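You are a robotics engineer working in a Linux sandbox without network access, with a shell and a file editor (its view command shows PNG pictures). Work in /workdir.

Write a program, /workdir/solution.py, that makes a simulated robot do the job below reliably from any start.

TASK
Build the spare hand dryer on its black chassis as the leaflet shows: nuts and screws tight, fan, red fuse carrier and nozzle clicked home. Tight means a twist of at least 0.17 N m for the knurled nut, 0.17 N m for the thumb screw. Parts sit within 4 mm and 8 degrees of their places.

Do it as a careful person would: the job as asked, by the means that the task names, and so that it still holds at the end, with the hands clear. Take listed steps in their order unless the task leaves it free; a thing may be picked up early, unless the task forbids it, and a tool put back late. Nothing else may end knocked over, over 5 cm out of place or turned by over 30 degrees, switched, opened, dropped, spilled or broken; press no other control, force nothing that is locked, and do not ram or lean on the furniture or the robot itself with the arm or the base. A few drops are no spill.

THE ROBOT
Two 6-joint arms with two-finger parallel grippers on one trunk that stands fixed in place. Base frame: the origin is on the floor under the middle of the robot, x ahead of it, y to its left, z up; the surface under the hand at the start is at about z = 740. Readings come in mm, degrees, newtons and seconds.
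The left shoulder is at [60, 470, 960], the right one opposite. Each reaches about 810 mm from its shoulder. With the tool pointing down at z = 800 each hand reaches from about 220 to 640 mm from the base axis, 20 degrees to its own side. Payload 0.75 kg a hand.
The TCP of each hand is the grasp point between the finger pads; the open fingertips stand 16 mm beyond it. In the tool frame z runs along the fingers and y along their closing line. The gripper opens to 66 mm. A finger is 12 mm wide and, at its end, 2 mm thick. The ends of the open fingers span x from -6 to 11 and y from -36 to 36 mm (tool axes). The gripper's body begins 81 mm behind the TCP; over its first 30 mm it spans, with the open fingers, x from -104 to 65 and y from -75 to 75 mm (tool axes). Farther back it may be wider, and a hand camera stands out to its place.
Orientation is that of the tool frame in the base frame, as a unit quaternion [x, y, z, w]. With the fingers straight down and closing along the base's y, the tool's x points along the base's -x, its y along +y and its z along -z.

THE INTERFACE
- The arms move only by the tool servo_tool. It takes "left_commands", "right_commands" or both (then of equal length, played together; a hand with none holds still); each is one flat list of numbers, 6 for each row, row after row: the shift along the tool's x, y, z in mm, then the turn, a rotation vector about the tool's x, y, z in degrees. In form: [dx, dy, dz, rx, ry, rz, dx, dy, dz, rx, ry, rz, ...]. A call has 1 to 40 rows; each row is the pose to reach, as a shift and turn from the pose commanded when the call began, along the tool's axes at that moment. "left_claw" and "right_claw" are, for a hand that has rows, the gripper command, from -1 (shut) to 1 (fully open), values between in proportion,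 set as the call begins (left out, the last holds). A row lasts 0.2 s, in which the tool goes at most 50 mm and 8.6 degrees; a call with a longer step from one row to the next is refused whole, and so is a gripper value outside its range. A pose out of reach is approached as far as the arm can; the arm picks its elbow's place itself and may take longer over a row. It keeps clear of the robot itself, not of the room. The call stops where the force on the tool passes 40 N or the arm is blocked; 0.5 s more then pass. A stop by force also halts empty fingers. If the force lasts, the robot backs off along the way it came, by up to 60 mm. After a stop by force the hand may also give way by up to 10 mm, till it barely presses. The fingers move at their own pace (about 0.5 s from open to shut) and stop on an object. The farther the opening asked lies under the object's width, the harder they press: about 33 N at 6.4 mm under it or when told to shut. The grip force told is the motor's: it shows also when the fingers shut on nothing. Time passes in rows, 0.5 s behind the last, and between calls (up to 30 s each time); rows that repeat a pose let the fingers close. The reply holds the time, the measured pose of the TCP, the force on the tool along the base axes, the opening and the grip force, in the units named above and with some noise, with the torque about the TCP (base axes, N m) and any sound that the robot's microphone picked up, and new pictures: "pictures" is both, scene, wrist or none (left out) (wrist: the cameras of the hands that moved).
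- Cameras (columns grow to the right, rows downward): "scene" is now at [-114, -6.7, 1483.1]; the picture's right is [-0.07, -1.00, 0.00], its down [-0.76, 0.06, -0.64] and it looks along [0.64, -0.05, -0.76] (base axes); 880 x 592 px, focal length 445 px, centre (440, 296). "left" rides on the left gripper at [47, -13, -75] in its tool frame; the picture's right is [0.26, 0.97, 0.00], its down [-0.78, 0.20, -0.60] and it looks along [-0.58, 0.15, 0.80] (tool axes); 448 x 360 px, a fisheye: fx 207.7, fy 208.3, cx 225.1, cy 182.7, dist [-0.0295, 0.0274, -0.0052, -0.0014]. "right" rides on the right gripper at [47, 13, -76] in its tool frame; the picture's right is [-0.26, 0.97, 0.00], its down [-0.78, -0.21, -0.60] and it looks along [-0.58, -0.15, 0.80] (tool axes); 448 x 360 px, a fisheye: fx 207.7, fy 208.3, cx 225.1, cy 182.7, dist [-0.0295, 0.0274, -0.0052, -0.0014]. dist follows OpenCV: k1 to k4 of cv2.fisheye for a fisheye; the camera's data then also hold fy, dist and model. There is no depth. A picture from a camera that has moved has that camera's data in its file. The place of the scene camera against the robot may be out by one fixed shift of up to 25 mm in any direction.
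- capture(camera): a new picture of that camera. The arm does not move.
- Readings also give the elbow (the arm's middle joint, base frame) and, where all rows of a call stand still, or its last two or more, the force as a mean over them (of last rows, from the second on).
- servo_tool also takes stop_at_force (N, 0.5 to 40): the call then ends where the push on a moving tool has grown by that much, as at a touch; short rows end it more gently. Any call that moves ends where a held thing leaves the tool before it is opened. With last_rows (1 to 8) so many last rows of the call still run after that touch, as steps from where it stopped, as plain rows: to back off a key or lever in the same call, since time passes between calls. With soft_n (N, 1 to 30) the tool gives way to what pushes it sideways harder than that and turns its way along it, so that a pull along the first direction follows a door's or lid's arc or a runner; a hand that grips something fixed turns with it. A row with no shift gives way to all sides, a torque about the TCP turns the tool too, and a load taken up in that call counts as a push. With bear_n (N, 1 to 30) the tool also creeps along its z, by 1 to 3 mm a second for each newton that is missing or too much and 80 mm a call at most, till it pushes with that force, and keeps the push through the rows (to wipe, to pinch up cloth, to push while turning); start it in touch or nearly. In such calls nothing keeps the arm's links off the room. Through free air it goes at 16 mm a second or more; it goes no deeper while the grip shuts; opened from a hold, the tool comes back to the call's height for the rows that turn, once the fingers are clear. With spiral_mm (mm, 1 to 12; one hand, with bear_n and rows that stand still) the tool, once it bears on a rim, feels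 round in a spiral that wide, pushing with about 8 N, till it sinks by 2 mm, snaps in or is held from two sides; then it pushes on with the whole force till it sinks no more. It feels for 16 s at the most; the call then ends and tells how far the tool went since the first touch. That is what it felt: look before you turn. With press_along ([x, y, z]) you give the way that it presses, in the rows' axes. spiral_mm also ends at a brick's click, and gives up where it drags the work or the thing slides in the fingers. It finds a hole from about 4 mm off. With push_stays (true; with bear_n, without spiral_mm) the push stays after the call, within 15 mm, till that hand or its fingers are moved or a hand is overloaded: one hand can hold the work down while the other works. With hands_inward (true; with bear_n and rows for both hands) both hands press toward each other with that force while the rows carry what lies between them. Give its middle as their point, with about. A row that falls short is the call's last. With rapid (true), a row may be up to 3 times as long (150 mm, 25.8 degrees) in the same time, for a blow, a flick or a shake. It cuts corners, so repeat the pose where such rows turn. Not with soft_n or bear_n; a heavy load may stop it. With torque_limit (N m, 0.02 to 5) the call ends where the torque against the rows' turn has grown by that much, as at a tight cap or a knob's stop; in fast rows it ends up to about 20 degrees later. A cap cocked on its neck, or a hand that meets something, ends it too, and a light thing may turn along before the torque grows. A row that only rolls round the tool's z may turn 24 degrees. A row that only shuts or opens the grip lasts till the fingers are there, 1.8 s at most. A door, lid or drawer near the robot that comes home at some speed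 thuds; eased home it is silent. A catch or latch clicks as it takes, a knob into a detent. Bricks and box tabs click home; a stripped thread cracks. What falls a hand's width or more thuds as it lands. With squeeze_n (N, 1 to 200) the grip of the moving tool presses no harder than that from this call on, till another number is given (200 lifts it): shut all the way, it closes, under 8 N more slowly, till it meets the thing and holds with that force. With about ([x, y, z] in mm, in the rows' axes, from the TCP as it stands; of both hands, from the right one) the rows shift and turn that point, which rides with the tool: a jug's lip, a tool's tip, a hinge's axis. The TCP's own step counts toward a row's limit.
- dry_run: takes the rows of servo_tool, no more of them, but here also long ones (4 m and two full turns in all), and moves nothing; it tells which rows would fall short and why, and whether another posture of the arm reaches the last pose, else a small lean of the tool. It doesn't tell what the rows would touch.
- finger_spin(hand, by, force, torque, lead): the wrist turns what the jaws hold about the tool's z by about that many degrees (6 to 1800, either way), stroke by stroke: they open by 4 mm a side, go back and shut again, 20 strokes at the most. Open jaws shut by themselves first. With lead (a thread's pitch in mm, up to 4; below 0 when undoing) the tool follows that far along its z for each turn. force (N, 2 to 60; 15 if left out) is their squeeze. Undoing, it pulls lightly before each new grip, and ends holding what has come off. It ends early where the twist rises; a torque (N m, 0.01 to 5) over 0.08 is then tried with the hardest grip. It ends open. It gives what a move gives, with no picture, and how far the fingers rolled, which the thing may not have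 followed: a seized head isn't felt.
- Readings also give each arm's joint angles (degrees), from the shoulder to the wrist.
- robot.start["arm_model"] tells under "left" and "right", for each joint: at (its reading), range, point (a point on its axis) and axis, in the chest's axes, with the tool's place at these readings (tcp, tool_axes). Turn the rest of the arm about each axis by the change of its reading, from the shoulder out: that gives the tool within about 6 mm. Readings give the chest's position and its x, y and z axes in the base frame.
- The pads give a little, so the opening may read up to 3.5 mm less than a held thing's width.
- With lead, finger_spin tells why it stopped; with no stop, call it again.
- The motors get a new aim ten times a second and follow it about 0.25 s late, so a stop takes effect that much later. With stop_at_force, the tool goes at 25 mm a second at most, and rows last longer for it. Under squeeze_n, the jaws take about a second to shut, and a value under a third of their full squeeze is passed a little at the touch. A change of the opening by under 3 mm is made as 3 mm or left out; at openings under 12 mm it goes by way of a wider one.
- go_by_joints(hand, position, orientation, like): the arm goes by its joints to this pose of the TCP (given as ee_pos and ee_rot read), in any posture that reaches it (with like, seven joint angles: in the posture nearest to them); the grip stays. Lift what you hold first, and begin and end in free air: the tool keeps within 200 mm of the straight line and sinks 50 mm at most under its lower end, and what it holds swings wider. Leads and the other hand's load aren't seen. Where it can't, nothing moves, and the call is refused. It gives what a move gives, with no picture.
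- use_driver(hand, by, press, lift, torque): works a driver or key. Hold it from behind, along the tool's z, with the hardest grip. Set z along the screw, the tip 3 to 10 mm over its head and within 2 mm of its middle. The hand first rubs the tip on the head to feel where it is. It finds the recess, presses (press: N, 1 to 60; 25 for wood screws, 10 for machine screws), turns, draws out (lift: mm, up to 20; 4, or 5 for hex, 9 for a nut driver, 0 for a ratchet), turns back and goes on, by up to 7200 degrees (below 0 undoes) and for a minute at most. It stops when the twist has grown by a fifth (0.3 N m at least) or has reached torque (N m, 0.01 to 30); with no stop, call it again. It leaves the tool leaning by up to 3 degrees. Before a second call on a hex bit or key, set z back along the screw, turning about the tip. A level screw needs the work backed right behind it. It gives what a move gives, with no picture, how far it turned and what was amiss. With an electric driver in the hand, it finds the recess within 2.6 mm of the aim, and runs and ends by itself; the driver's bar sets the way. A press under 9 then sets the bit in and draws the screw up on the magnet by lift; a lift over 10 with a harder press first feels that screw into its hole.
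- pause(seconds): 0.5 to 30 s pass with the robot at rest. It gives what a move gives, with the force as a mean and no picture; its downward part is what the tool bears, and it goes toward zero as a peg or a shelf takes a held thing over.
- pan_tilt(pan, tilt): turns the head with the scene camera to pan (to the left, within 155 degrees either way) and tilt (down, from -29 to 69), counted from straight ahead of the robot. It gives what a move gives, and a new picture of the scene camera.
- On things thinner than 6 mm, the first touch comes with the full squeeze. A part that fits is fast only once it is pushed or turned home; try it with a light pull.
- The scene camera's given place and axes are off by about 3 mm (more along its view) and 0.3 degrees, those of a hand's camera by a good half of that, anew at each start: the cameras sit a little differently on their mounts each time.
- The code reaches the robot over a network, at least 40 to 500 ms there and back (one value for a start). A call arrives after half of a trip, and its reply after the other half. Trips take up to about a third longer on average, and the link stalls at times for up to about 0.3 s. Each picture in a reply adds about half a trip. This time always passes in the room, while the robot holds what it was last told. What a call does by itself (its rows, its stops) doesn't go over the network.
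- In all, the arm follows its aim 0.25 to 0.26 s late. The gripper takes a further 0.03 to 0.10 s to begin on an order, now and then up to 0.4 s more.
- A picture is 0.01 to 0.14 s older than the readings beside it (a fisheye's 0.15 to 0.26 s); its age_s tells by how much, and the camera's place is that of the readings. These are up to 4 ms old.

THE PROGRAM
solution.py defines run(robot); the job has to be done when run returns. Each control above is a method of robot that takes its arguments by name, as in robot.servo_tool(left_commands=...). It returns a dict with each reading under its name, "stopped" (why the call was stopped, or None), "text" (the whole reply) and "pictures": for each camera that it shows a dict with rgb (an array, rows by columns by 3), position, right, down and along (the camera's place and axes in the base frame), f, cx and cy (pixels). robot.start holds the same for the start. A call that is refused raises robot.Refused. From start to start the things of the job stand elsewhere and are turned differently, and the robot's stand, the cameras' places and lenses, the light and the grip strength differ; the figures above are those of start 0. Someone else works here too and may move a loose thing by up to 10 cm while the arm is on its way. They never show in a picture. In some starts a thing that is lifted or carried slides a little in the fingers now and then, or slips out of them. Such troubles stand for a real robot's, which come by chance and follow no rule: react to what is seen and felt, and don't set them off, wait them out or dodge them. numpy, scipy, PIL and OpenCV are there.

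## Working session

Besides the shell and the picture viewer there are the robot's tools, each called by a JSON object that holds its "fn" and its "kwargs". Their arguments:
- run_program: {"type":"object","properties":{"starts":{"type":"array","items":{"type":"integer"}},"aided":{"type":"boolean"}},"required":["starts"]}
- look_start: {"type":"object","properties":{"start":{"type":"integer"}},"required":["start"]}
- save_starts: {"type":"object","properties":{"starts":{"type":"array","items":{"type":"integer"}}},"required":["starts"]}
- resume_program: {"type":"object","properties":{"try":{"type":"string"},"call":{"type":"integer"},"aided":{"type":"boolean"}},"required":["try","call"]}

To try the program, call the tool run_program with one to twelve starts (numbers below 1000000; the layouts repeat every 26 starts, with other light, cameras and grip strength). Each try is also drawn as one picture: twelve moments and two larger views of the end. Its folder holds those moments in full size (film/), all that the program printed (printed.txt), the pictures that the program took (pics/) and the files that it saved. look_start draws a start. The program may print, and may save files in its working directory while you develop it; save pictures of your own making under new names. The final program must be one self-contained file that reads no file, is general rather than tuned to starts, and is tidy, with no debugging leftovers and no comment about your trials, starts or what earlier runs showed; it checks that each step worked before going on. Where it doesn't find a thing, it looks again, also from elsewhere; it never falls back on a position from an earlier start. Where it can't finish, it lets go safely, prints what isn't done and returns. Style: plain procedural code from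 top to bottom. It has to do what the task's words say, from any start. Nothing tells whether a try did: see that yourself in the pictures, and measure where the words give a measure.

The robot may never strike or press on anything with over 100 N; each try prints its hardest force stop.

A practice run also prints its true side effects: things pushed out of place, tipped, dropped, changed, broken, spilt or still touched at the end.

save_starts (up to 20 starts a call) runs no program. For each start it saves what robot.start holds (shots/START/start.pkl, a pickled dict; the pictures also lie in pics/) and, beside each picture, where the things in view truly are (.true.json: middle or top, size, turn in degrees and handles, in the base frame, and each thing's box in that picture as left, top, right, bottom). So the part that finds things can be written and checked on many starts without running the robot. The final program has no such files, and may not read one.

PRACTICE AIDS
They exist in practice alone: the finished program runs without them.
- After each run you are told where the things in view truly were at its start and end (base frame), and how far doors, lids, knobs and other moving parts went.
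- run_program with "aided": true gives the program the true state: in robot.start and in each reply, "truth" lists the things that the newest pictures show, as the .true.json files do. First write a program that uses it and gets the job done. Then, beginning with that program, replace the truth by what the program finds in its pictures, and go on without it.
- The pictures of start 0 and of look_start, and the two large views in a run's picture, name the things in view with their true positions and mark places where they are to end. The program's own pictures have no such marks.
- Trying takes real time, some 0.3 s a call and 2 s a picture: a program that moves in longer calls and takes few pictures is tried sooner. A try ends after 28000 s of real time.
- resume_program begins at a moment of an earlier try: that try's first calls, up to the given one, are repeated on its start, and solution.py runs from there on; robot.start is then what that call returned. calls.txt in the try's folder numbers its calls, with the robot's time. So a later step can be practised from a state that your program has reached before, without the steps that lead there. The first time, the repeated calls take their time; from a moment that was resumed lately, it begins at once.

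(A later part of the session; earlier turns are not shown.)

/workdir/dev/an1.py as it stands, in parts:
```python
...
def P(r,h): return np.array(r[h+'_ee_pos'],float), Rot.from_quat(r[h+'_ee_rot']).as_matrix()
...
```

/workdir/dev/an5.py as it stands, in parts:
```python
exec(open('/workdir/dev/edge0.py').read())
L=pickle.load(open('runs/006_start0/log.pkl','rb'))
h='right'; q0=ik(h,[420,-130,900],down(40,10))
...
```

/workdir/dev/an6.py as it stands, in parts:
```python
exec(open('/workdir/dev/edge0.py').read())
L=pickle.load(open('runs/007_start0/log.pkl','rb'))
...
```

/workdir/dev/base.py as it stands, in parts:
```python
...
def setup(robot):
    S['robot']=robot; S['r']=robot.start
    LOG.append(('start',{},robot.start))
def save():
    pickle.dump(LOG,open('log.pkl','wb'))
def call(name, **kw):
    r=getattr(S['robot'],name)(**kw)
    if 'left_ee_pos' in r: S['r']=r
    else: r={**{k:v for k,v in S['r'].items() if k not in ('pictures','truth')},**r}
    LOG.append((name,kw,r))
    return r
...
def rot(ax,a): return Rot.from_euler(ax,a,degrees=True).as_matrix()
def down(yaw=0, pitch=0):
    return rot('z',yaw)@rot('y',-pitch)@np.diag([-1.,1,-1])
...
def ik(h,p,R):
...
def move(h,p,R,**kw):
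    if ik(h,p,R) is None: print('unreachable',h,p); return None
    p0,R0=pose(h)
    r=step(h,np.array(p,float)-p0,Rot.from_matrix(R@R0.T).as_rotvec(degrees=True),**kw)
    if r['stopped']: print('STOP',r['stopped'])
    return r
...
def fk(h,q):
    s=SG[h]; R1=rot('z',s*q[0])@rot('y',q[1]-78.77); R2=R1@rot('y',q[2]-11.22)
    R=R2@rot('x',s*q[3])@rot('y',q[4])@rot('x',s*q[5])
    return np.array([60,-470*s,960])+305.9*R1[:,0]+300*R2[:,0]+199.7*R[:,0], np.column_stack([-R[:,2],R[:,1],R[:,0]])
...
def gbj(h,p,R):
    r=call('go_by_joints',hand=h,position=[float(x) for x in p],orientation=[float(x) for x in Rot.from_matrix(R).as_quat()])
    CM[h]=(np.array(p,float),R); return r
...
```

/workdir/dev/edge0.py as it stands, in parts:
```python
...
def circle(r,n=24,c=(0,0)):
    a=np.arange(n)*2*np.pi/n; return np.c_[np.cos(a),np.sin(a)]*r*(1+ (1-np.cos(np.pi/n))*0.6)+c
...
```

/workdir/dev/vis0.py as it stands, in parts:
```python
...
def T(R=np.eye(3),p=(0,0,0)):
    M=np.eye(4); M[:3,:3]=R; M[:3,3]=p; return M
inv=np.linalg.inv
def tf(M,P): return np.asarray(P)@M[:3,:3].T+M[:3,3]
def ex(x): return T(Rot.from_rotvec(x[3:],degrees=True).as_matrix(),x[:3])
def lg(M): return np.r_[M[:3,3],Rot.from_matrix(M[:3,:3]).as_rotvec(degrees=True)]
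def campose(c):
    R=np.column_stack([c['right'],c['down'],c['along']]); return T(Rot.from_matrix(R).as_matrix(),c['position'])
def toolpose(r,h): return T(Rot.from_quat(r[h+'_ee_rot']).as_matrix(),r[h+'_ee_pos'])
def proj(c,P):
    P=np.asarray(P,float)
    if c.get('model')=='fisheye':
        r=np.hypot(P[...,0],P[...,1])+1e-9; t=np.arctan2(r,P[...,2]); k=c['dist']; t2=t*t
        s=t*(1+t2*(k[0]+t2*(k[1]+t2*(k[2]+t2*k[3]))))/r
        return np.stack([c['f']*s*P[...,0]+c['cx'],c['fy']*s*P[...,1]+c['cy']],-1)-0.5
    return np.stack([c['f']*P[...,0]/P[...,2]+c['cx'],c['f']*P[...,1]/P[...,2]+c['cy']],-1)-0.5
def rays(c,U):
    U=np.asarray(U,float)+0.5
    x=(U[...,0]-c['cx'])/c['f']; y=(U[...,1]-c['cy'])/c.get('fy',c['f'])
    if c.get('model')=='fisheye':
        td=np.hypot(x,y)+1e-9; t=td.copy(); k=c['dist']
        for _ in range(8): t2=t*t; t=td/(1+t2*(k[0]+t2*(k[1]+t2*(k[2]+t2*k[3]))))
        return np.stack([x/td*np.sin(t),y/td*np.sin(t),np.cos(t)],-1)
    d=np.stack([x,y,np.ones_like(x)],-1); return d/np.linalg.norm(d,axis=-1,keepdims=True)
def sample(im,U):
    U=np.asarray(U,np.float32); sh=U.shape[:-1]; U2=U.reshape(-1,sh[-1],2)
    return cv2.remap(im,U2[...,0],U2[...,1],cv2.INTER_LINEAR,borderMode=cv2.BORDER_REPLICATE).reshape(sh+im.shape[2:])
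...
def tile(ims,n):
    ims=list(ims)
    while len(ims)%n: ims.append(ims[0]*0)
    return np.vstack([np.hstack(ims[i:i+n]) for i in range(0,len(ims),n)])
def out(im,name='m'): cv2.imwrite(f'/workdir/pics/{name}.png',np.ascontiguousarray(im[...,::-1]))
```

View /workdir/pics/m.png

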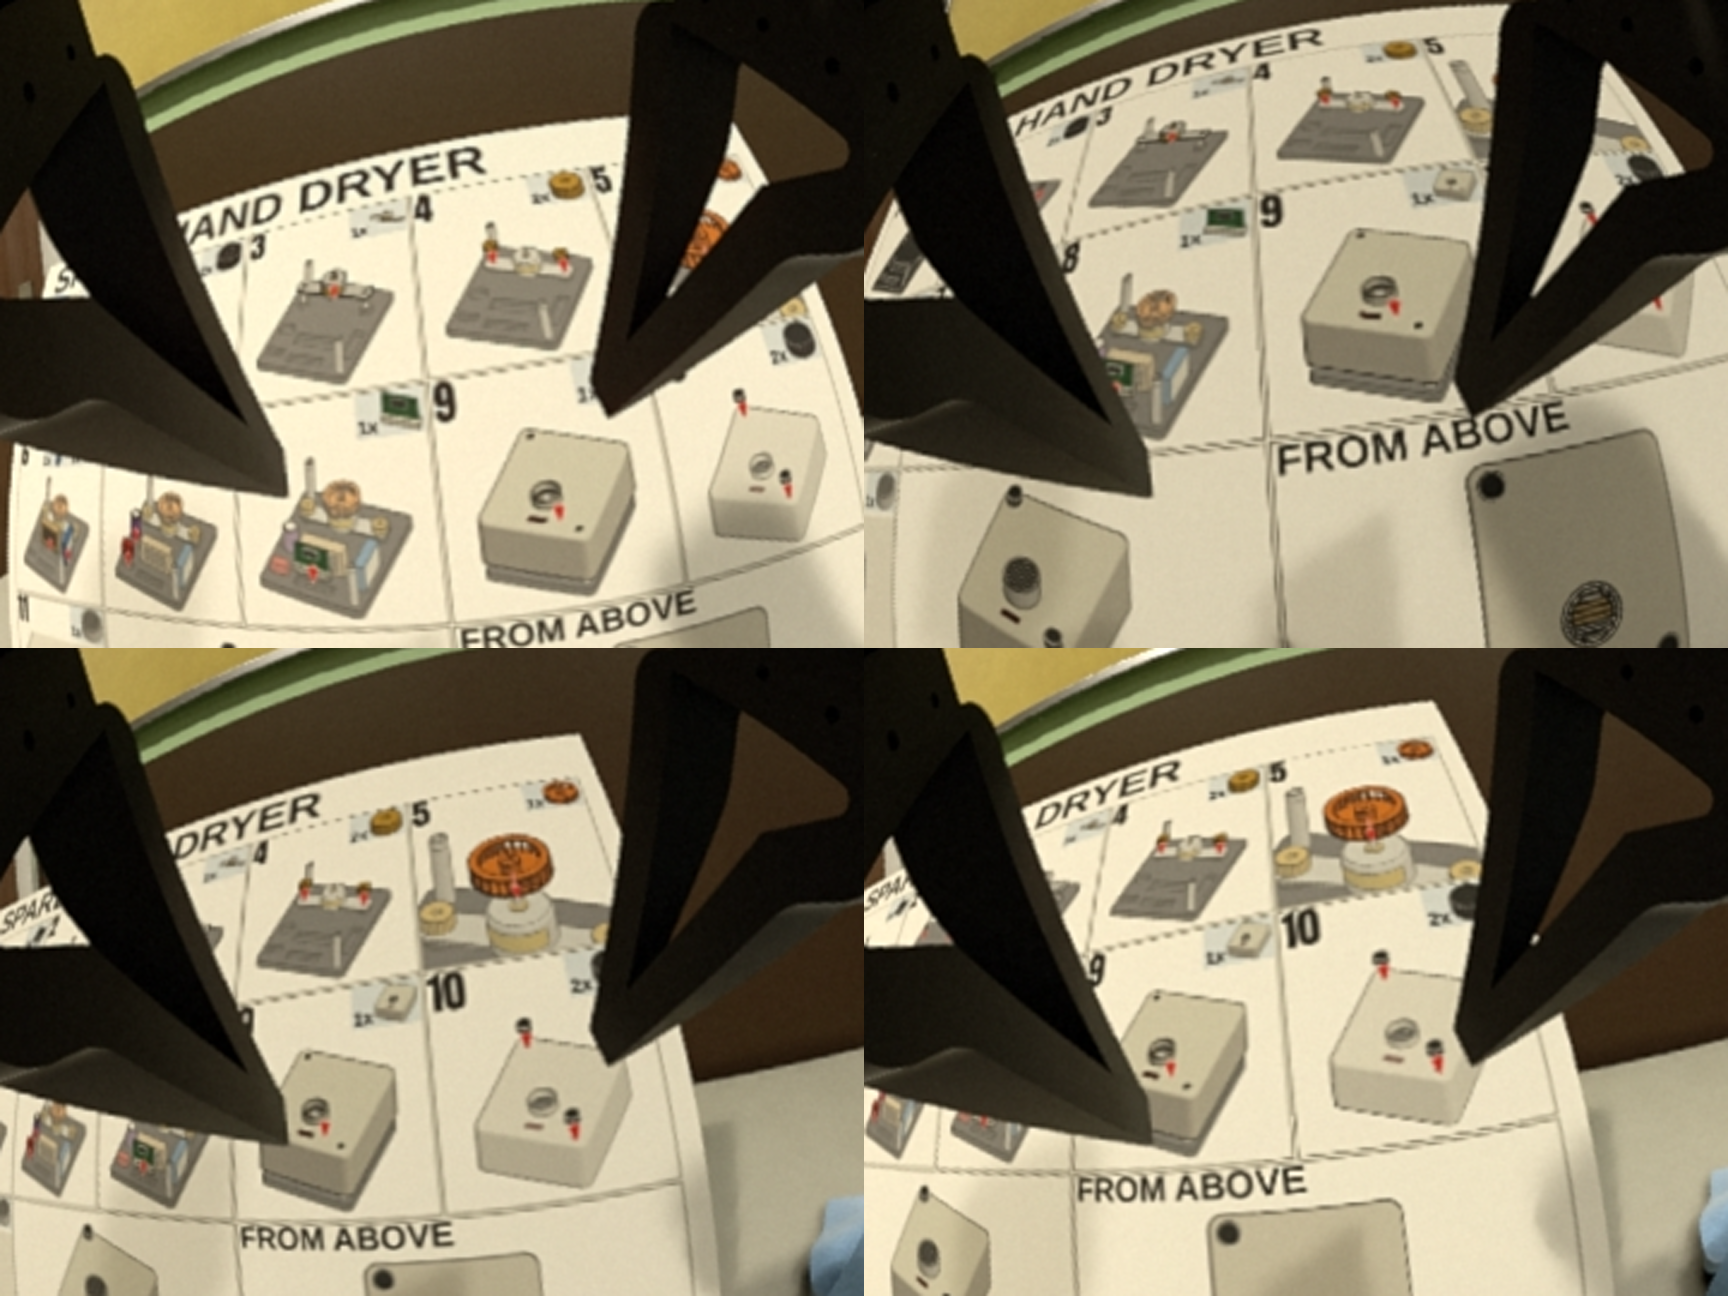

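View /workdir/pics/m2.png

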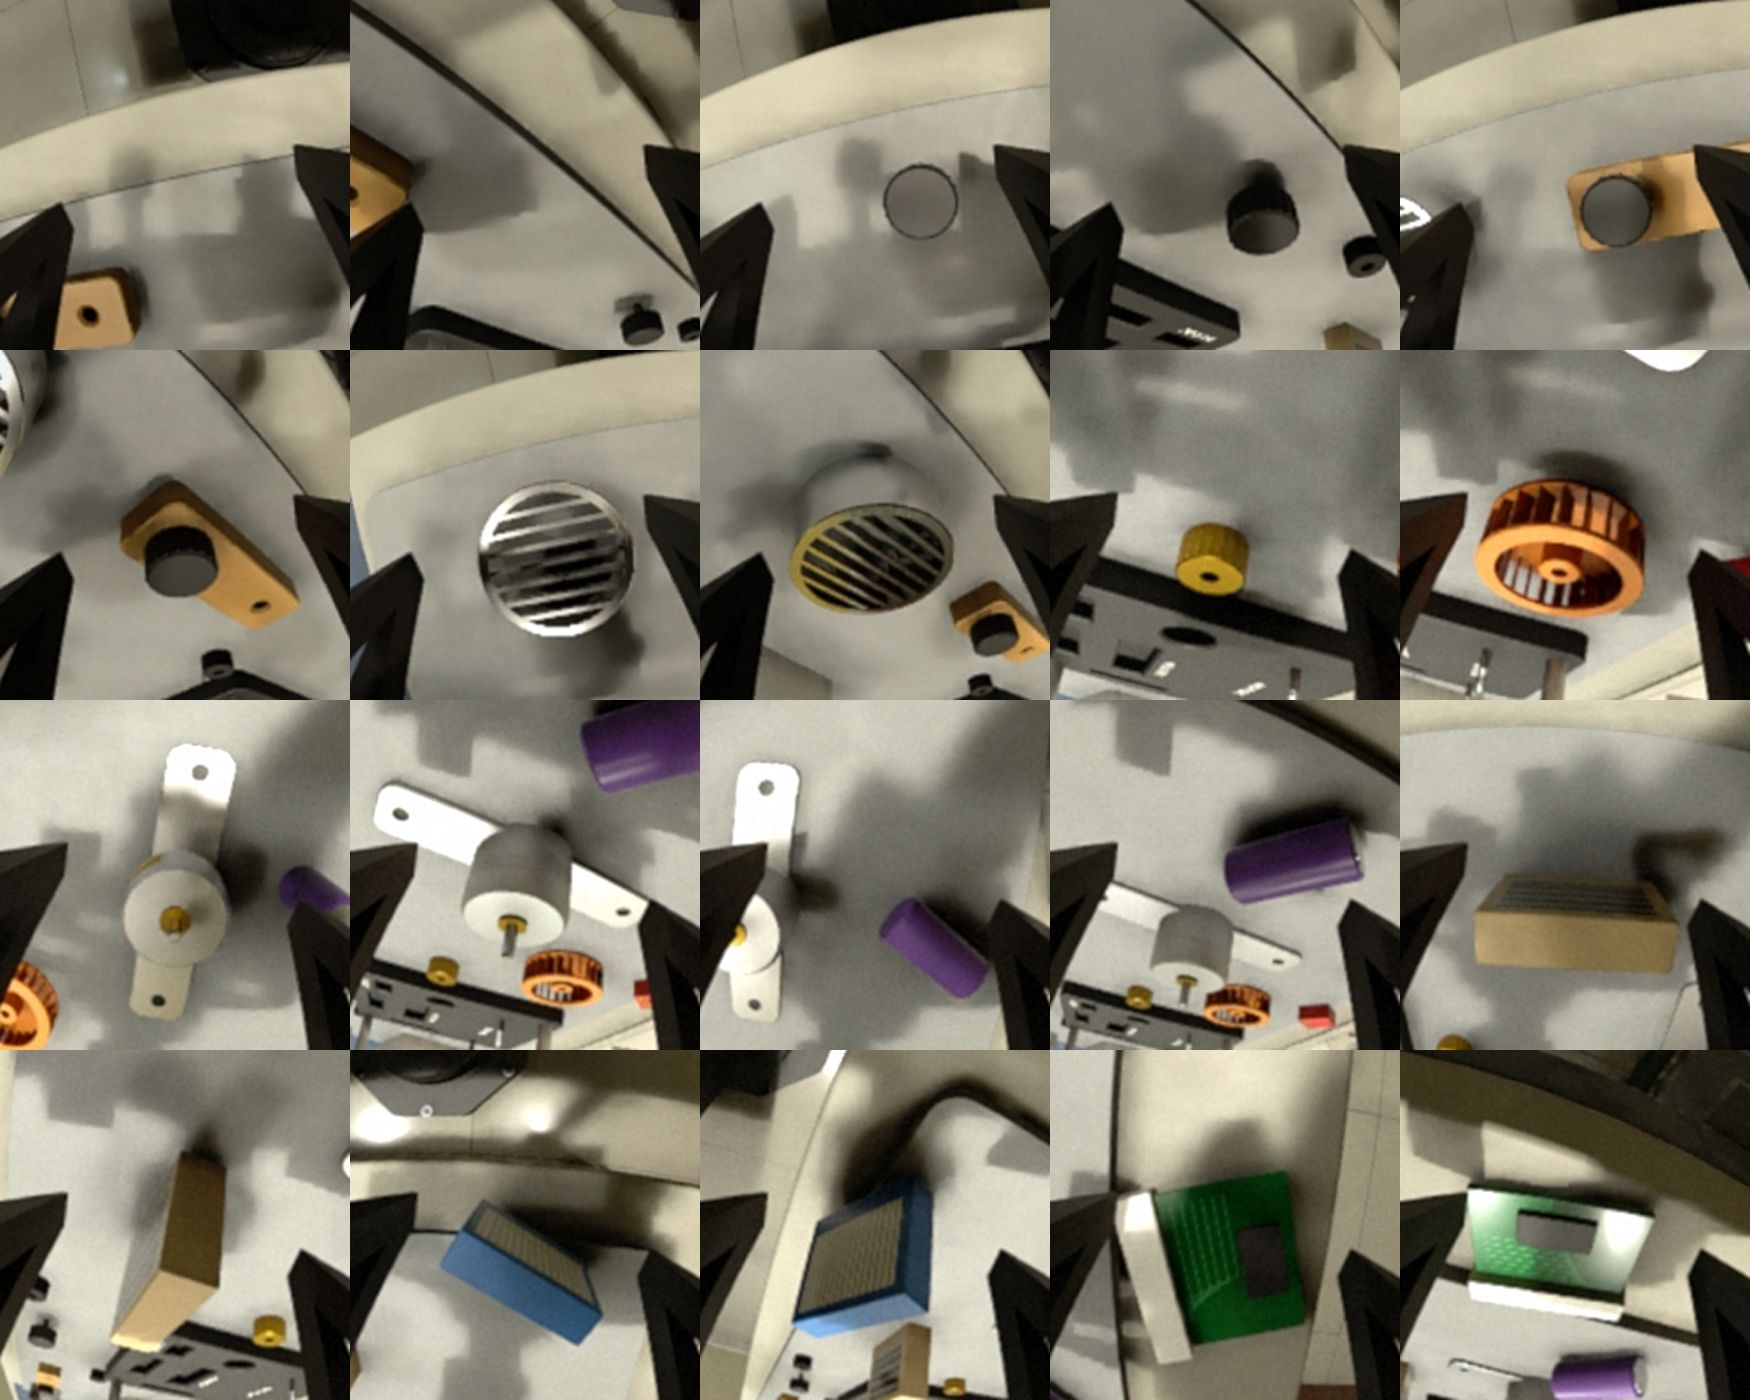

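```bash
cd /workdir; cat dev/base.py > solution.py; cat >> solution.py <<'EOF'
def run(robot):
    setup(robot)
    move('left',[300,380,1050],down(0))
    h='right'
    call('pan_tilt',pan=0,tilt=25)
    # tool held across the scene camera's view
    for yaw,pit,roll in [(90,60,0),(90,60,90),(90,60,-90),(90,60,170),(45,30,0),(45,30,160)]:
        R=down(yaw,pit)@rot('z',roll); p=np.array([230,60,1200])
        print(ik(h,p,R)); gbj(h,p,R); call('capture',camera='scene')
    gbj(h,[330,-60,1000],down(0))
    for yaw in (0,90,170,-90):
        gbj(h,[330,-60,1000],down(yaw)); 
        gbj('left',[330,110,1060],down(-90,55)); call('capture',camera='left')
        gbj('left',[330,250,1060],down(-90,55))
    save()
EOF
```

```text
(no output)
```

{"fn": "run_program", "kwargs": {"starts": [0], "aided": true}}

```text
start 0: the program crashed; ended at 19 s after 11 calls; force stops 0; side effects: none; picture: runs/008_start0/film.png
truly, at the start (base frame, mm): motor middle [508.0, 186.0, 774.0], turned -6.0 degrees; dryer cover middle [547.0, -397.0, 802.0], turned -13.0 degrees; heater cassette middle [395.0, 118.0, 777.0], turned -90.0 degrees; sensor board middle [463.0, 356.0, 746.0], turned 15.0 degrees; air filter middle [317.0, 250.0, 777.0], turned -29.0 degrees; capacitor middle [500.0, 246.0, 775.0], turned -152.0 degrees; motor mount middle [328.0, -167.0, 755.0], turned -133.0 degrees; motor mount middle [337.0, 8.0, 755.0], turned 116.0 degrees; fan wheel middle [575.0, 94.0, 758.0], turned 167.0 degrees; fuse carrier middle [646.0, 109.0, 756.0], turned 141.0 degrees; nozzle middle [360.0, -375.0, 762.0], turned -90.0 degrees; knurled nut middle [627.0, 201.0, 756.0], turned -52.0 degrees; thumb screw middle [348.0, -59.0, 760.0], turned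 -27.0 degrees; knurled nut middle [497.0, 47.0, 756.0], turned -100.0 degrees; thumb screw middle [360.0, -283.0, 764.0], turned 90.0 degrees; grey work board middle [485.0, -70.0, 751.0], turned -90.0 degrees
truly, at the end (base frame, mm): motor middle [508.0, 186.0, 774.0], turned -6.0 degrees; dryer cover middle [547.0, -397.0, 802.0], turned -13.0 degrees; heater cassette middle [395.0, 118.0, 777.0], turned -90.0 degrees; sensor board middle [463.0, 356.0, 746.0], turned 15.0 degrees; air filter middle [317.0, 250.0, 777.0], turned -29.0 degrees; capacitor middle [500.0, 246.0, 775.0], turned -152.0 degrees; motor mount middle [328.0, -167.0, 755.0], turned -133.0 degrees; motor mount middle [337.0, 8.0, 755.0], turned 116.0 degrees; fan wheel middle [575.0, 94.0, 758.0], turned 167.0 degrees; fuse carrier middle [646.0, 109.0, 756.0], turned 141.0 degrees; knurled nut middle [627.0, 201.0, 756.0], turned -52.0 degrees; thumb screw middle [348.0, -59.0, 760.0], turned -27.0 degrees; knurled nut middle [497.0, 47.0, 756.0], turned -100.0 degrees; thumb screw middle [360.0, -283.0, 764.0], turned 90.0 degrees
[ 64.54   7.81  72.46  30.78  46.67 -35.63]
[64.54  7.81 72.46 30.78 46.67 54.37]
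[  64.54    7.81   72.46   30.78   46.67 -125.63]
[ 64.54   7.81  72.46  30.78  46.67 134.37]
None
Traceback (most recent call last):
  File "solution.py", line 70, in run
    print(ik(h,p,R)); gbj(h,p,R); call('capture',camera='scene')
                      ~~~^^^^^^^
  File "solution.py", line 53, in gbj
    r=call('go_by_joints',hand=h,position=[float(x) for x in p],orientation=[float(x) for x in Rot.from_matrix(R).as_quat()])
  File "solution.py", line 12, in call
    r=getattr(S['robot'],name)(**kw)
Refused: it found no way there; nothing moved
```

```bash
cd /workdir; python3 - <<'EOF'
s=open('solution.py').read()
s=s.replace(",(45,30,0),(45,30,160)]","]")
s=s.replace("gbj('left',[330,110,1060],down(-90,55))","gbj('left',[330,100,1060],down(-70,55))").replace("gbj('left',[330,250,1060],down(-90,55))","gbj('left',[330,250,1060],down(-70,55))")
s=s.replace("    for yaw in (0,90,170,-90):","    for yaw in (0,90,170,-60):")
open('solution.py','w').write(s)
EOF
```

```text
(no output)
```

{"fn": "run_program", "kwargs": {"starts": [0], "aided": true}}

```text
start 0: the program ran to its end; ended at 46 s after 27 calls; force stops 0; side effects: none; picture: runs/009_start0/film.png
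truly, at the start (base frame, mm): motor middle [508.0, 186.0, 774.0], turned -6.0 degrees; dryer cover middle [547.0, -397.0, 802.0], turned -13.0 degrees; heater cassette middle [395.0, 118.0, 777.0], turned -90.0 degrees; sensor board middle [463.0, 356.0, 746.0], turned 15.0 degrees; air filter middle [317.0, 250.0, 777.0], turned -29.0 degrees; capacitor middle [500.0, 246.0, 775.0], turned -152.0 degrees; motor mount middle [328.0, -167.0, 755.0], turned -133.0 degrees; motor mount middle [337.0, 8.0, 755.0], turned 116.0 degrees; fan wheel middle [575.0, 94.0, 758.0], turned 167.0 degrees; fuse carrier middle [646.0, 109.0, 756.0], turned 141.0 degrees; nozzle middle [360.0, -375.0, 762.0], turned -90.0 degrees; knurled nut middle [627.0, 201.0, 756.0], turned -52.0 degrees; thumb screw middle [348.0, -59.0, 760.0], turned -27.0 degrees; knurled nut middle [497.0, 47.0, 756.0], turned -100.0 degrees; thumb screw middle [360.0, -283.0, 764.0], turned 90.0 degrees; grey work board middle [485.0, -70.0, 751.0], turned -90.0 degrees
truly, at the end (base frame, mm): motor middle [508.0, 186.0, 774.0], turned -6.0 degrees; dryer cover middle [547.0, -397.0, 802.0], turned -13.0 degrees; heater cassette middle [395.0, 118.0, 777.0], turned -90.0 degrees; sensor board middle [463.0, 356.0, 746.0], turned 15.0 degrees; capacitor middle [500.0, 246.0, 775.0], turned -152.0 degrees; motor mount middle [328.0, -167.0, 755.0], turned -133.0 degrees; motor mount middle [337.0, 8.0, 755.0], turned 116.0 degrees; fan wheel middle [575.0, 94.0, 758.0], turned 167.0 degrees; fuse carrier middle [646.0, 109.0, 756.0], turned 141.0 degrees; nozzle middle [360.0, -375.0, 762.0], turned -90.0 degrees; knurled nut middle [627.0, 201.0, 756.0], turned -52.0 degrees; thumb screw middle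 [348.0, -59.0, 760.0], turned -27.0 degrees; knurled nut middle [497.0, 47.0, 756.0], turned -100.0 degrees; thumb screw middle [360.0, -283.0, 764.0], turned 90.0 degrees; grey work board middle [485.0, -70.0, 751.0], turned -90.0 degrees; dryer chassis middle [520.0, -70.0, 795.0], turned -90.0 degrees
[ 64.54   7.81  72.46  30.78  46.67 -35.63]
[64.54  7.81 72.46 30.78 46.67 54.37]
[  64.54    7.81   72.46   30.78   46.67 -125.63]
[ 64.54   7.81  72.46  30.78  46.67 134.37]
```

```bash
cd /workdir; cat > dev/an7.py <<'EOF'
exec(open('/workdir/dev/edge0.py').read())
L=pickle.load(open('runs/009_start0/log.pkl','rb'))
ims=[]
for n,k,r in L:
    if n!='capture': continue
    c=r['pictures'][k['camera']]; M=inv(campose(c))@toolpose(r,'right')
    if k['camera']=='left': continue
    # view resampled on the tool's plane that faces the camera
    e=inv(M)[:3,3]; ax=0 if abs(e[0])>abs(e[1]) else 1
    a,z=np.meshgrid(np.arange(-150,150,.7),np.arange(-260,40,.7)); P=np.zeros(a.shape+(3,)); P[...,1-ax]=a; P[...,2]=z
    U=proj(c,tf(M,P)); im=(255*(sample(c['rgb'],U)/255.)**.55).astype('u1')
    for v in range(-150,150,50): cv2.line(im,(int((v+150)/.7),0),(int((v+150)/.7),500),(255,0,0) if v else (0,255,0),1)
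    for v in range(-250,40,50): cv2.line(im,(0,int((v+260)/.7)),(500,int((v+260)/.7)),(255,0,0) if v else (0,255,0),1)
    cv2.putText(im,'horiz '+'xy'[1-ax]+' eye '+str(e.round()),(5,15),0,.5,(0,0,255)); ims.append(im)
a=tile(ims,4)
b=tile([(255*(r['pictures']['left']['rgb']/255.)**.55).astype('u1')[:,:429] for n,k,r in L if n=='capture' and k['camera']=='left'],4)
out(np.vstack([a,b]))
EOF
python3 dev/an7.py
```

```text
(no output)
```

View /workdir/pics/m.png

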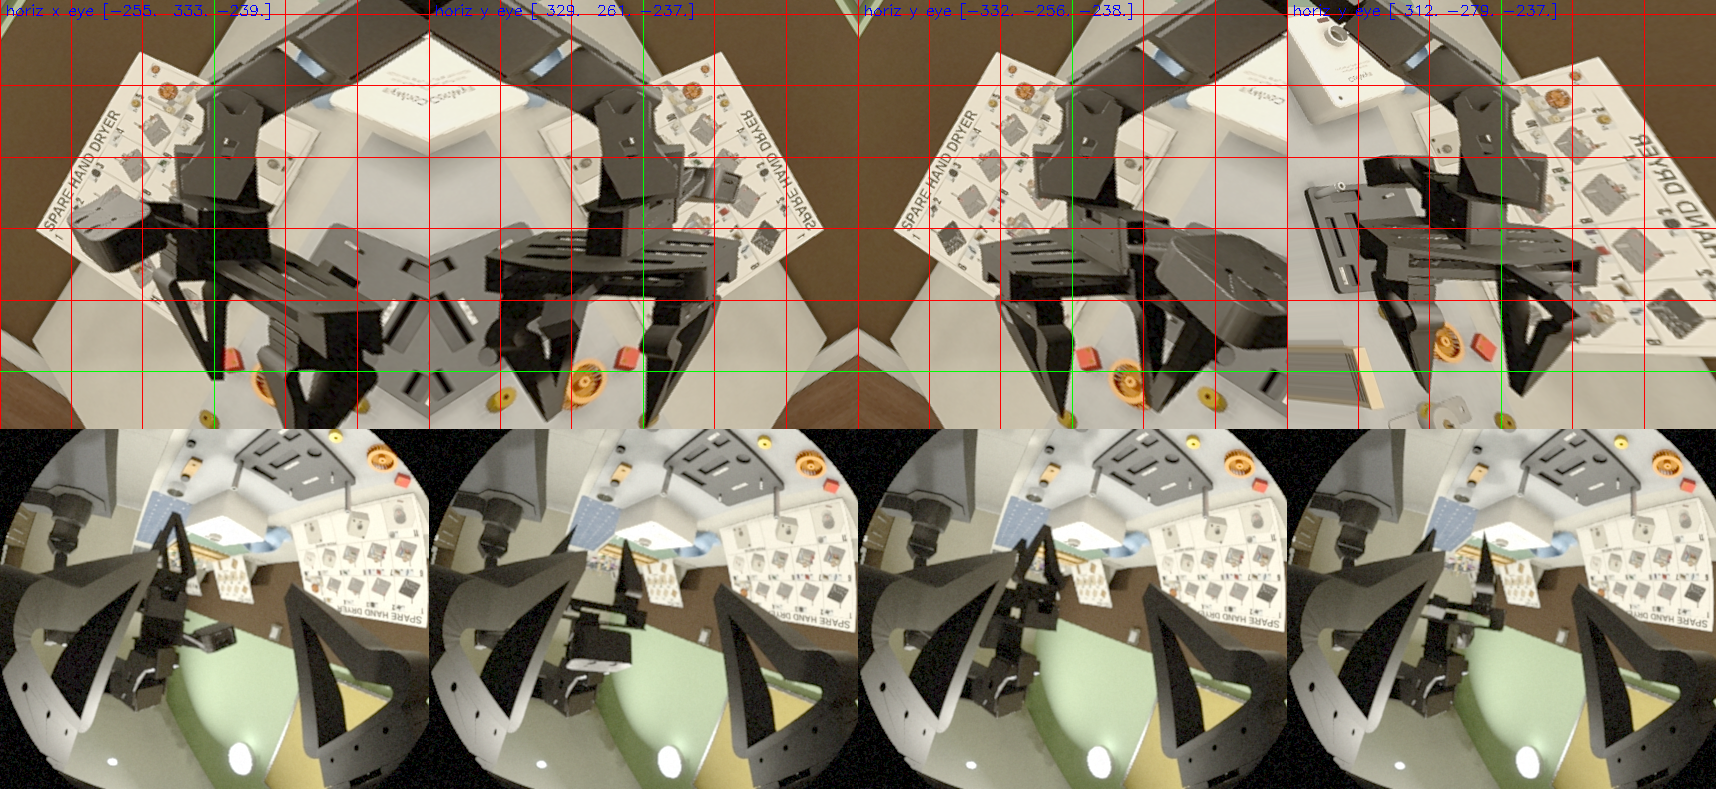

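```bash
cd /workdir; cat > dev/an8.py <<'EOF'
exec(open('/workdir/dev/edge0.py').read())
L=pickle.load(open('runs/006_start0/log.pkl','rb'))
caps=[r for n,k,r in L if n=='capture']
ims=[]
for i in (7,10):
    a=(255*(caps[i]['pictures']['right']['rgb']/255.)**.45).astype('u1')[100:360]
    a=cv2.resize(a,None,fx=3.5,fy=3.5,interpolation=cv2.INTER_CUBIC)
    for x in range(0,448,20): cv2.putText(a,str(x),(int(x*3.5)-8,10),0,.35,(255,0,0)); cv2.line(a,(int((x+.5)*3.5),12),(int((x+.5)*3.5),22),(255,0,0))
    for y in range(100,360,20):
        cv2.putText(a,str(y),(0,int((y-100)*3.5)+4),0,.35,(255,0,0))
        for x in range(0,448,20): cv2.circle(a,(int((x+.5)*3.5),int((y-99.5)*3.5)),1,(255,0,0),-1)
    ims.append(a)
out(np.vstack(ims))
EOF
python3 dev/an8.py
```

```text
(no output)
```

View /workdir/pics/m.png

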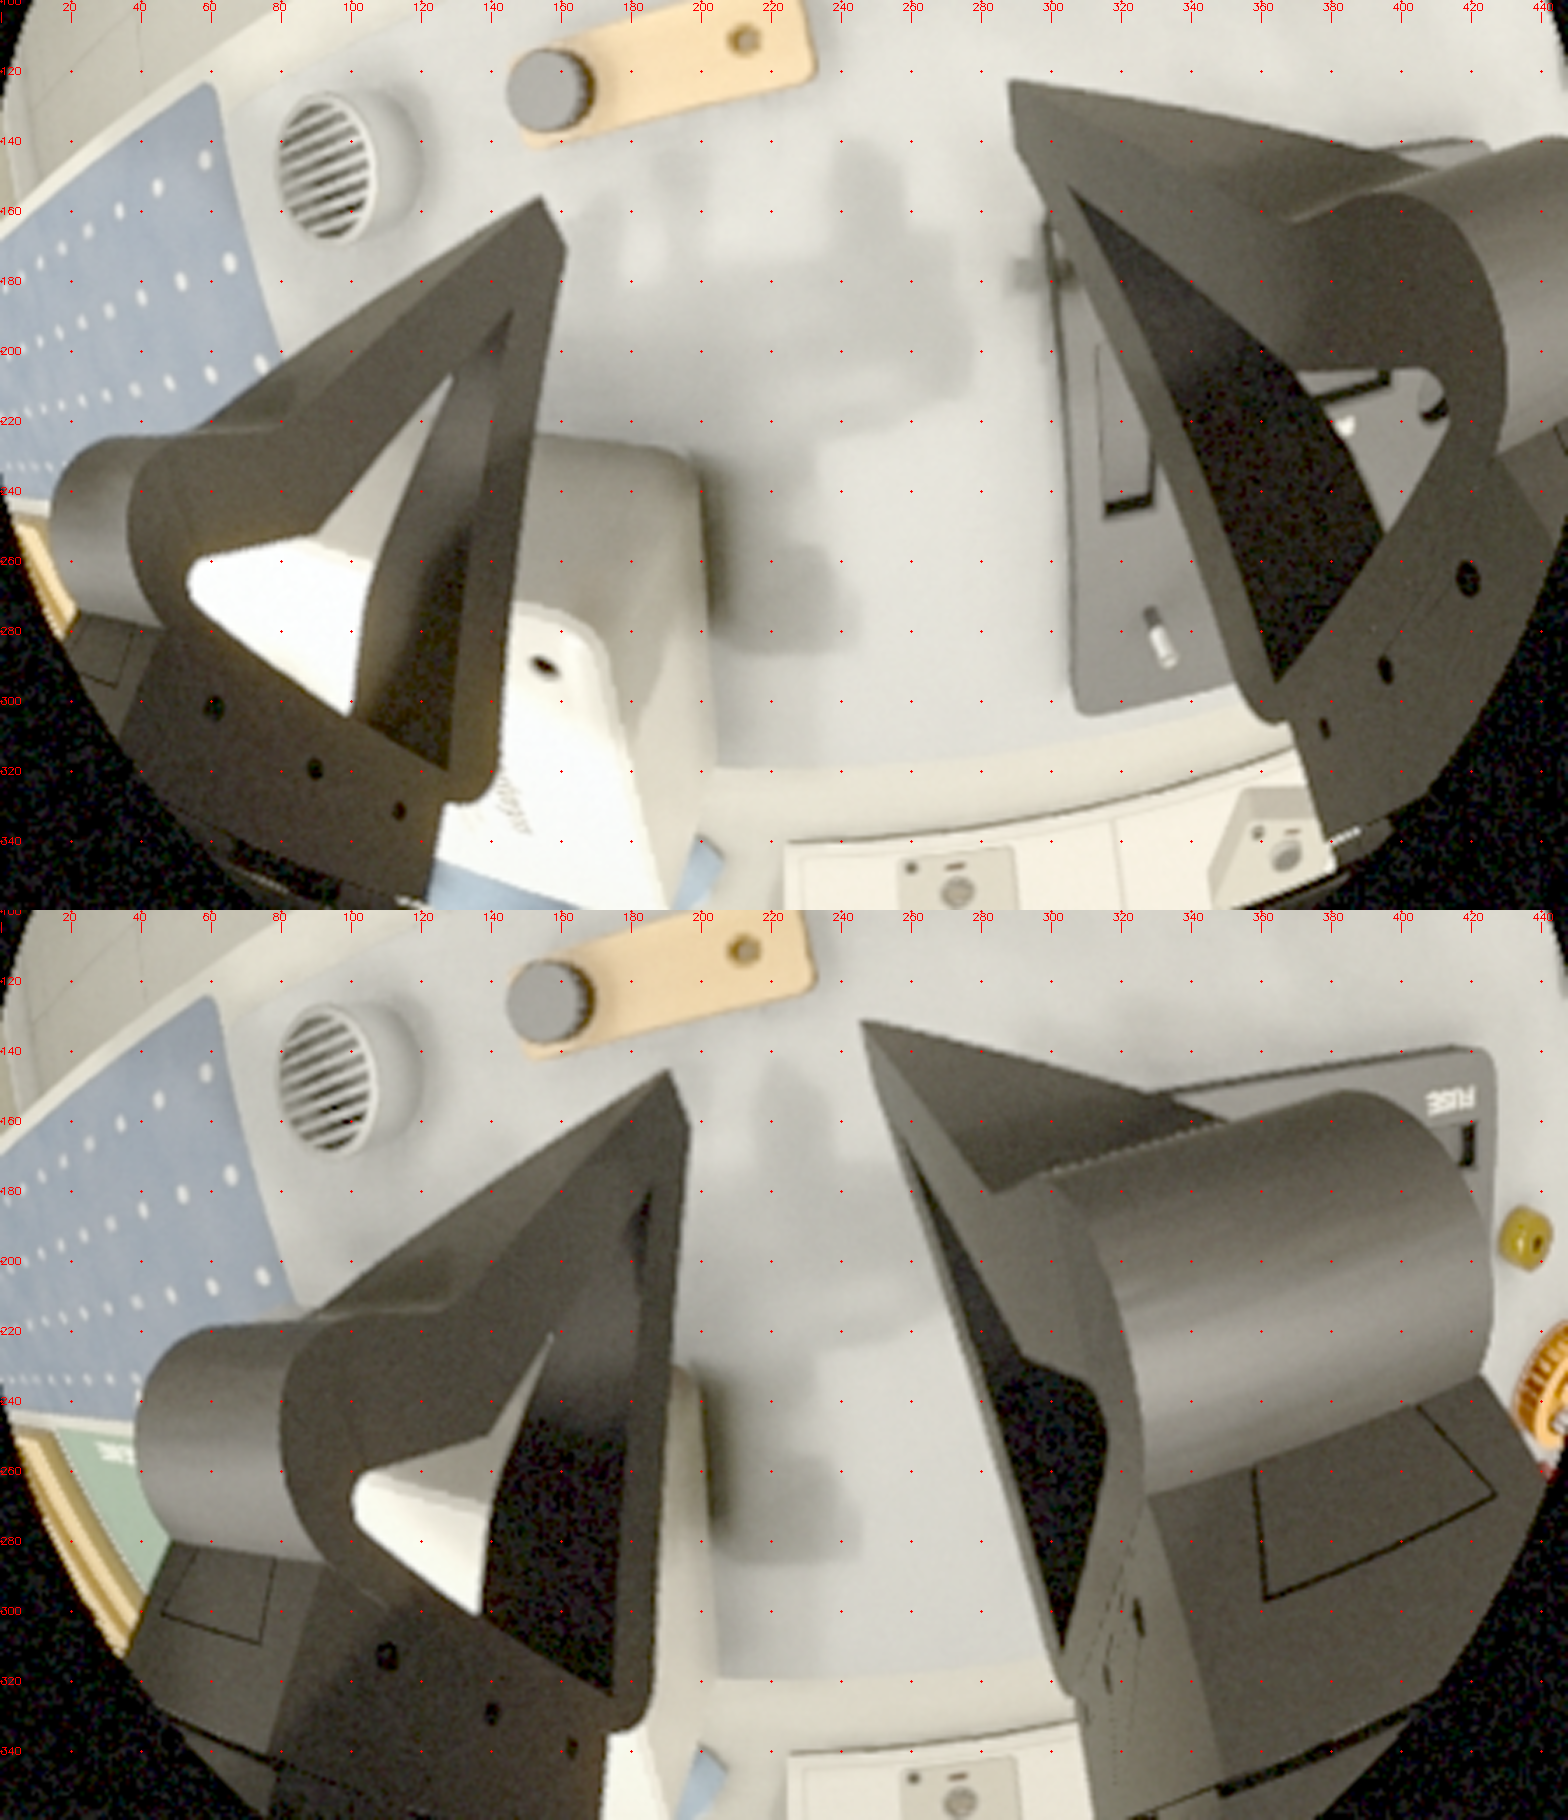

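```bash
cd /workdir; cat > dev/an9.py <<'EOF'
exec(open('/workdir/dev/edge0.py').read())
L=pickle.load(open('runs/006_start0/log.pkl','rb'))
caps=[r for n,k,r in L if n=='capture']
r=caps[7]; c=r['pictures']['right']; X=inv(toolpose(r,'right'))@campose(c); print(lg(X))
F=[('tip+x',-1,(542,196),(668,1069)),('tip-x',-1,(567,246),(690,1120)),('base-x',-1,(492,795),(645,1720)),('hole',-1,(448,770),(612,1692)),('bump0',-1,(283,430),(443,1305)),('bump1',-1,(163,627),(326,1561)),('bump1 outer',-1,(75,612),(172,1540)),('bump outer',-1,(100,438),(200,1325)),('bump max',-1,(128,520),(281,1420)),('bump max outer',-1,(50,510),(135,1415)),
('tip+x',1,(1008,79),(861,1020)),('tip-x',1,(1015,148),(875,1085)),('base-x',1,(1262,718),(1068,1692)),('bump0',1,(1290,218),(993,1192)),('bump1',1,(1493,460),(1143,1495))]
for n,s,a,b in F:
    A=np.zeros((3,3)); B=np.zeros(3)
    for u,o in (((a[0]/3.5-.5,a[1]/3.5+99.5),65.9),((b[0]/3.5-.5,(b[1]-910)/3.5+99.5),25.9)):
        d=X[:3,:3]@rays(c,np.array(u)); e=X[:3,3]-[0,s*o/2,0]; P=np.eye(3)-np.outer(d,d); A+=P; B+=P@e
    print(n,s,np.linalg.solve(A,B))
EOF
python3 dev/an9.py
```

```text
[ 47.49  12.5  -75.66 -25.55 -33.25 100.66]
tip+x -1 [ 9.34 -1.62 13.23]
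tip-x -1 [ 0.9 -1.1 12.6]
base-x -1 [-26.6   -9.59 -58.83]
hole -1 [-16.27  -8.37 -58.71]
bump0 -1 [ 19.24  -8.57 -40.81]
bump1 -1 [ 20.37  -8.53 -62.76]
bump1 outer -1 [ 20.59 -26.33 -63.21]
bump outer -1 [ 27.92 -24.95 -48.72]
bump max -1 [ 27.37  -7.97 -58.1 ]
bump max outer -1 [ 27.12 -28.45 -56.83]
tip+x 1 [10.22 -0.51 12.38]
tip-x 1 [-0.1  -0.64 12.79]
base-x 1 [-24.07   7.4  -60.31]
bump0 1 [ 21.91   4.79 -43.37]
bump1 1 [ 20.     7.25 -62.65]
```

```bash
cd /workdir; cat >> dev/base.py <<'EOF'
def jac(h,q):
    p,R=fk(h,q); J=[]
    for i in range(6):
        d=np.zeros(6); d[i]=1e-3; p2,R2=fk(h,q+d)
        J.append(np.r_[(p2-p)/1000,Rot.from_matrix(R2@R.T).as_rotvec()]/np.radians(1e-3))
    return np.array(J).T
EOF
cat > dev/an10.py <<'EOF'
exec(open('/workdir/dev/edge0.py').read())
L=pickle.load(open('runs/006_start0/log.pkl','rb'))
h='right'; q0=ik(h,[420,-130,900],down(40,10))
A=np.array([r[h+'_joint angles'] for n,k,r in L[3:3+102]])[:,[0,1,3,4,5,6]]-q0
cmd=np.array(list(np.arange(0,2.1,.5))+list(np.arange(1.5,-2.1,-.5))+list(np.arange(-1.5,.1,.5)))
Cm=np.zeros((102,6))
for j in range(6): Cm[j*17:j*17+17,j]=cmd
W=np.array([r[h+'_wrist_force']+r[h+'_ft_torque'] for n,k,r in L[3:3+102]])
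D=np.c_[np.radians(Cm-A),np.ones(102)]
B=np.linalg.lstsq(D,W,rcond=None)[0]; print(B.T, (W-D@B).std(0))
J=jac(h,q0); print(J); print(J.T@B.T)
print(J[:3].T@B.T[:3])
EOF
python3 dev/an10.py
```

```text
[[ 334.08 -329.51  353.85  -64.85  583.92   54.13   -1.27]
 [ 114.04 -334.04  386.79 -100.08  570.74    0.07   -0.83]
 [  11.82  238.81  182.47  -49.29  109.56  -10.13    5.74]
 [   1.1     3.22   -0.91    2.83   -3.64    0.14    0.04]
 [  -2.29    0.65   -1.72   -9.65    3.34   -3.89    0.01]
 [   6.57   -1.06   -4.03    8.      0.09   13.79   -0.08]] [1.47 1.39 0.67 0.08 0.08 0.05]
[[-0.34 -0.04 -0.22 -0.12 -0.14  0.  ]
 [ 0.36 -0.04 -0.21  0.12 -0.14  0.  ]
 [ 0.   -0.5  -0.31 -0.   -0.03  0.  ]
 [-0.   -0.69 -0.69  0.67 -0.69  0.13]
 [-0.    0.72  0.72  0.64  0.72  0.11]
 [ 1.   -0.   -0.   -0.37 -0.01 -0.98]]
[[ -65.96   -9.28   14.9    -5.98    7.02   -4.59    0.05]
 [ -27.5   -91.86 -122.35   22.43  -98.31   -0.25   -2.77]
 [-104.32   66.98 -218.1    42.06 -279.58  -11.75   -1.37]
 [ -28.61    0.38    5.09  -11.75    0.56  -13.81    0.09]
 [ -65.74   82.25 -109.78   15.54 -159.45  -10.38    0.07]
 [  -6.58    1.54    3.66   -8.58   -0.2   -14.      0.08]]
[[ -72.53   -8.22   18.94  -13.98    6.93  -18.38    0.13]
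 [ -25.08  -90.11 -121.73   31.36 -103.24    2.66   -2.75]
 [-101.91   68.73 -217.49   51.   -284.51   -8.84   -1.34]
 [ -25.48   -2.59    5.33   -4.53    0.9    -6.36    0.04]
 [ -63.25   84.   -109.22   24.55 -164.38   -7.32    0.09]
 [   0.      0.      0.     -0.      0.     -0.      0.  ]]
```

```bash
cd /workdir; cat > dev/an11.py <<'EOF'
exec(open('/workdir/dev/edge0.py').read())
from scipy.optimize import least_squares
L=pickle.load(open('runs/005_start0/log.pkl','rb'))
caps=[(k['camera'],r) for n,k,r in L if n=='capture']
par,Ms=pickle.load(open('dev/ch.pkl','rb')); CH=T(p=[520,-70,749])
def fkT(h,q):
    p,R=fk(h,q); return T(R,p)
def qread(r,h):
    q=np.array(r[h+'_joint angles'])[[0,1,3,4,5,6]]
    J=jac(h,q)[:3]*np.radians(1)*1000
    return q+np.linalg.pinv(J)@(np.array(r[h+'_ee_pos'])-fk(h,q)[0])
for h in ('right','left'):
    D=[(qread(r,h),inv(toolpose(r,h))@campose(r['pictures'][h]),CH@inv(M),r) for (hh,r),M in zip(caps,Ms) if hh==h]
    print('fk check',np.std([np.array(d[3][h+'_ee_pos'])-fk(h,np.array(d[3][h+'_joint angles'])[[0,1,3,4,5,6]])[0] for d in D],0),np.mean([np.array(d[3][h+'_ee_pos'])-fk(h,np.array(d[3][h+'_joint angles'])[[0,1,3,4,5,6]])[0] for d in D],0))
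    Xs=np.array([lg(inv(D[0][1])@d[1]) for d in D]); print('X spread',Xs.std(0)); X=D[0][1]@ex(Xs.mean(0))
    dq=np.sign(np.diff([D[0][0]]+[d[0] for d in D],axis=0))
    for mode in ('off','off+cam','off+cam+base','+flex','+lash'):
        def res(x,raw=False):
            o=[]
            for (q,_,C,r),s in zip(D,dq):
                J=jac(h,q); g=-J[2]; 
                qq=q+x[:6]+(x[15:21]*g if mode in('+flex','+lash') else 0)+(x[21:27]*s if mode=='+lash' else 0)
                P=fkT(h,qq)@X@ex(x[6:12]*(mode!='off')); P[:3,3]+=x[12:15]*(mode not in('off','off+cam'))
                F=inv(C)@CH; e=lg(inv(F)@inv(P)@CH)   # chassis error in its own frame
                o.append(e)
            o=np.array(o)
            if raw: return o
            return np.r_[(o/[.5,.5,1,.3,.3,.15]).ravel(),x[:6]/3,x[6:12]/[2,2,2,.3,.3,.3],x[12:15]/5,x[15:21]/3,x[21:]/.3]
        o=least_squares(res,np.zeros(27)); e=res(o.x,True)
        print(h,mode,'rms',e.std(0),'x',o.x[:{'off':6,'off+cam':12,'off+cam+base':15,'+flex':21,'+lash':27}[mode]])
EOF
python3 dev/an11.py
```

```text
fk check [0.29 0.21 0.32] [ 0.    0.03 -0.03]
X spread [0.22 0.16 0.19 0.07 0.06 0.05]
right off rms [1.61 2.31 1.37 0.17 0.16 0.18] x [-0.02  2.17 -2.48 -1.29  2.87 -0.08]
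right off+cam rms [0.7  0.88 0.97 0.21 0.2  0.06] x [-0.11  0.5  -0.72 -1.29  2.25 -0.23 -0.16 -2.7   7.8   0.02  0.06  0.04]
right off+cam+base rms [0.42 0.29 0.34 0.14 0.13 0.07] x [ 0.27 -0.13  0.11 -1.22  2.51  0.12  1.34 -2.58  4.17 -0.28 -0.06 -0.07  8.23  0.56 -4.06]
right +flex rms [0.41 0.29 0.33 0.15 0.13 0.06] x [ 0.28 -0.07  0.05 -1.23  2.55  0.12  1.34 -1.72  3.21 -0.25 -0.06 -0.08  8.09  0.47 -5.48 -0.   -0.07 -0.02 -1.36 -0.83  0.  ]
right +lash rms [0.4  0.26 0.33 0.15 0.14 0.06] x [ 0.26 -0.04 -0.07 -1.21  2.56  0.1   1.35 -1.76  3.31 -0.24 -0.06 -0.08  7.92  0.51 -5.43 -0.   -0.11  0.3  -0.76 -0.79  0.    0.    0.01  0.01  0.04  0.01
 -0.01]
fk check [0.3  0.24 0.31] [ 0.02 -0.19  0.12]
X spread [0.32 0.32 0.29 0.05 0.06 0.06]
left off rms [0.91 1.26 0.56 0.19 0.2  0.14] x [-0.87  0.66 -0.82  2.47  0.1  -2.75]
left off+cam rms [0.34 0.3  0.59 0.15 0.21 0.1 ] x [-0.82  0.02  0.19  2.49 -0.25 -2.76 -0.07 -0.19  2.78 -0.21 -0.02  0.02]
left off+cam+base rms [0.33 0.29 0.6  0.16 0.2  0.1 ] x [-0.85 -0.07  0.18  2.49 -0.22 -2.78 -0.07  0.16  2.85 -0.17 -0.01  0.03 -0.51 -0.06 -1.18]
left +flex rms [0.33 0.29 0.52 0.15 0.21 0.1 ] x [-0.89 -0.63  0.8   2.49 -0.18 -2.81  0.01  0.83  2.02 -0.14 -0.02  0.02 -0.39 -0.94 -2.97 -0.    0.69 -1.41 -0.62 -0.56  0.  ]
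left +lash rms [0.32 0.28 0.53 0.16 0.21 0.1 ] x [-0.9  -0.61  0.67  2.49 -0.2  -2.82 -0.    0.77  2.09 -0.13 -0.02  0.02 -0.5  -0.98 -2.87 -0.    0.66 -1.05 -0.75 -0.35 -0.    0.    0.01  0.01 -0.01  0.02
  0.02]
```

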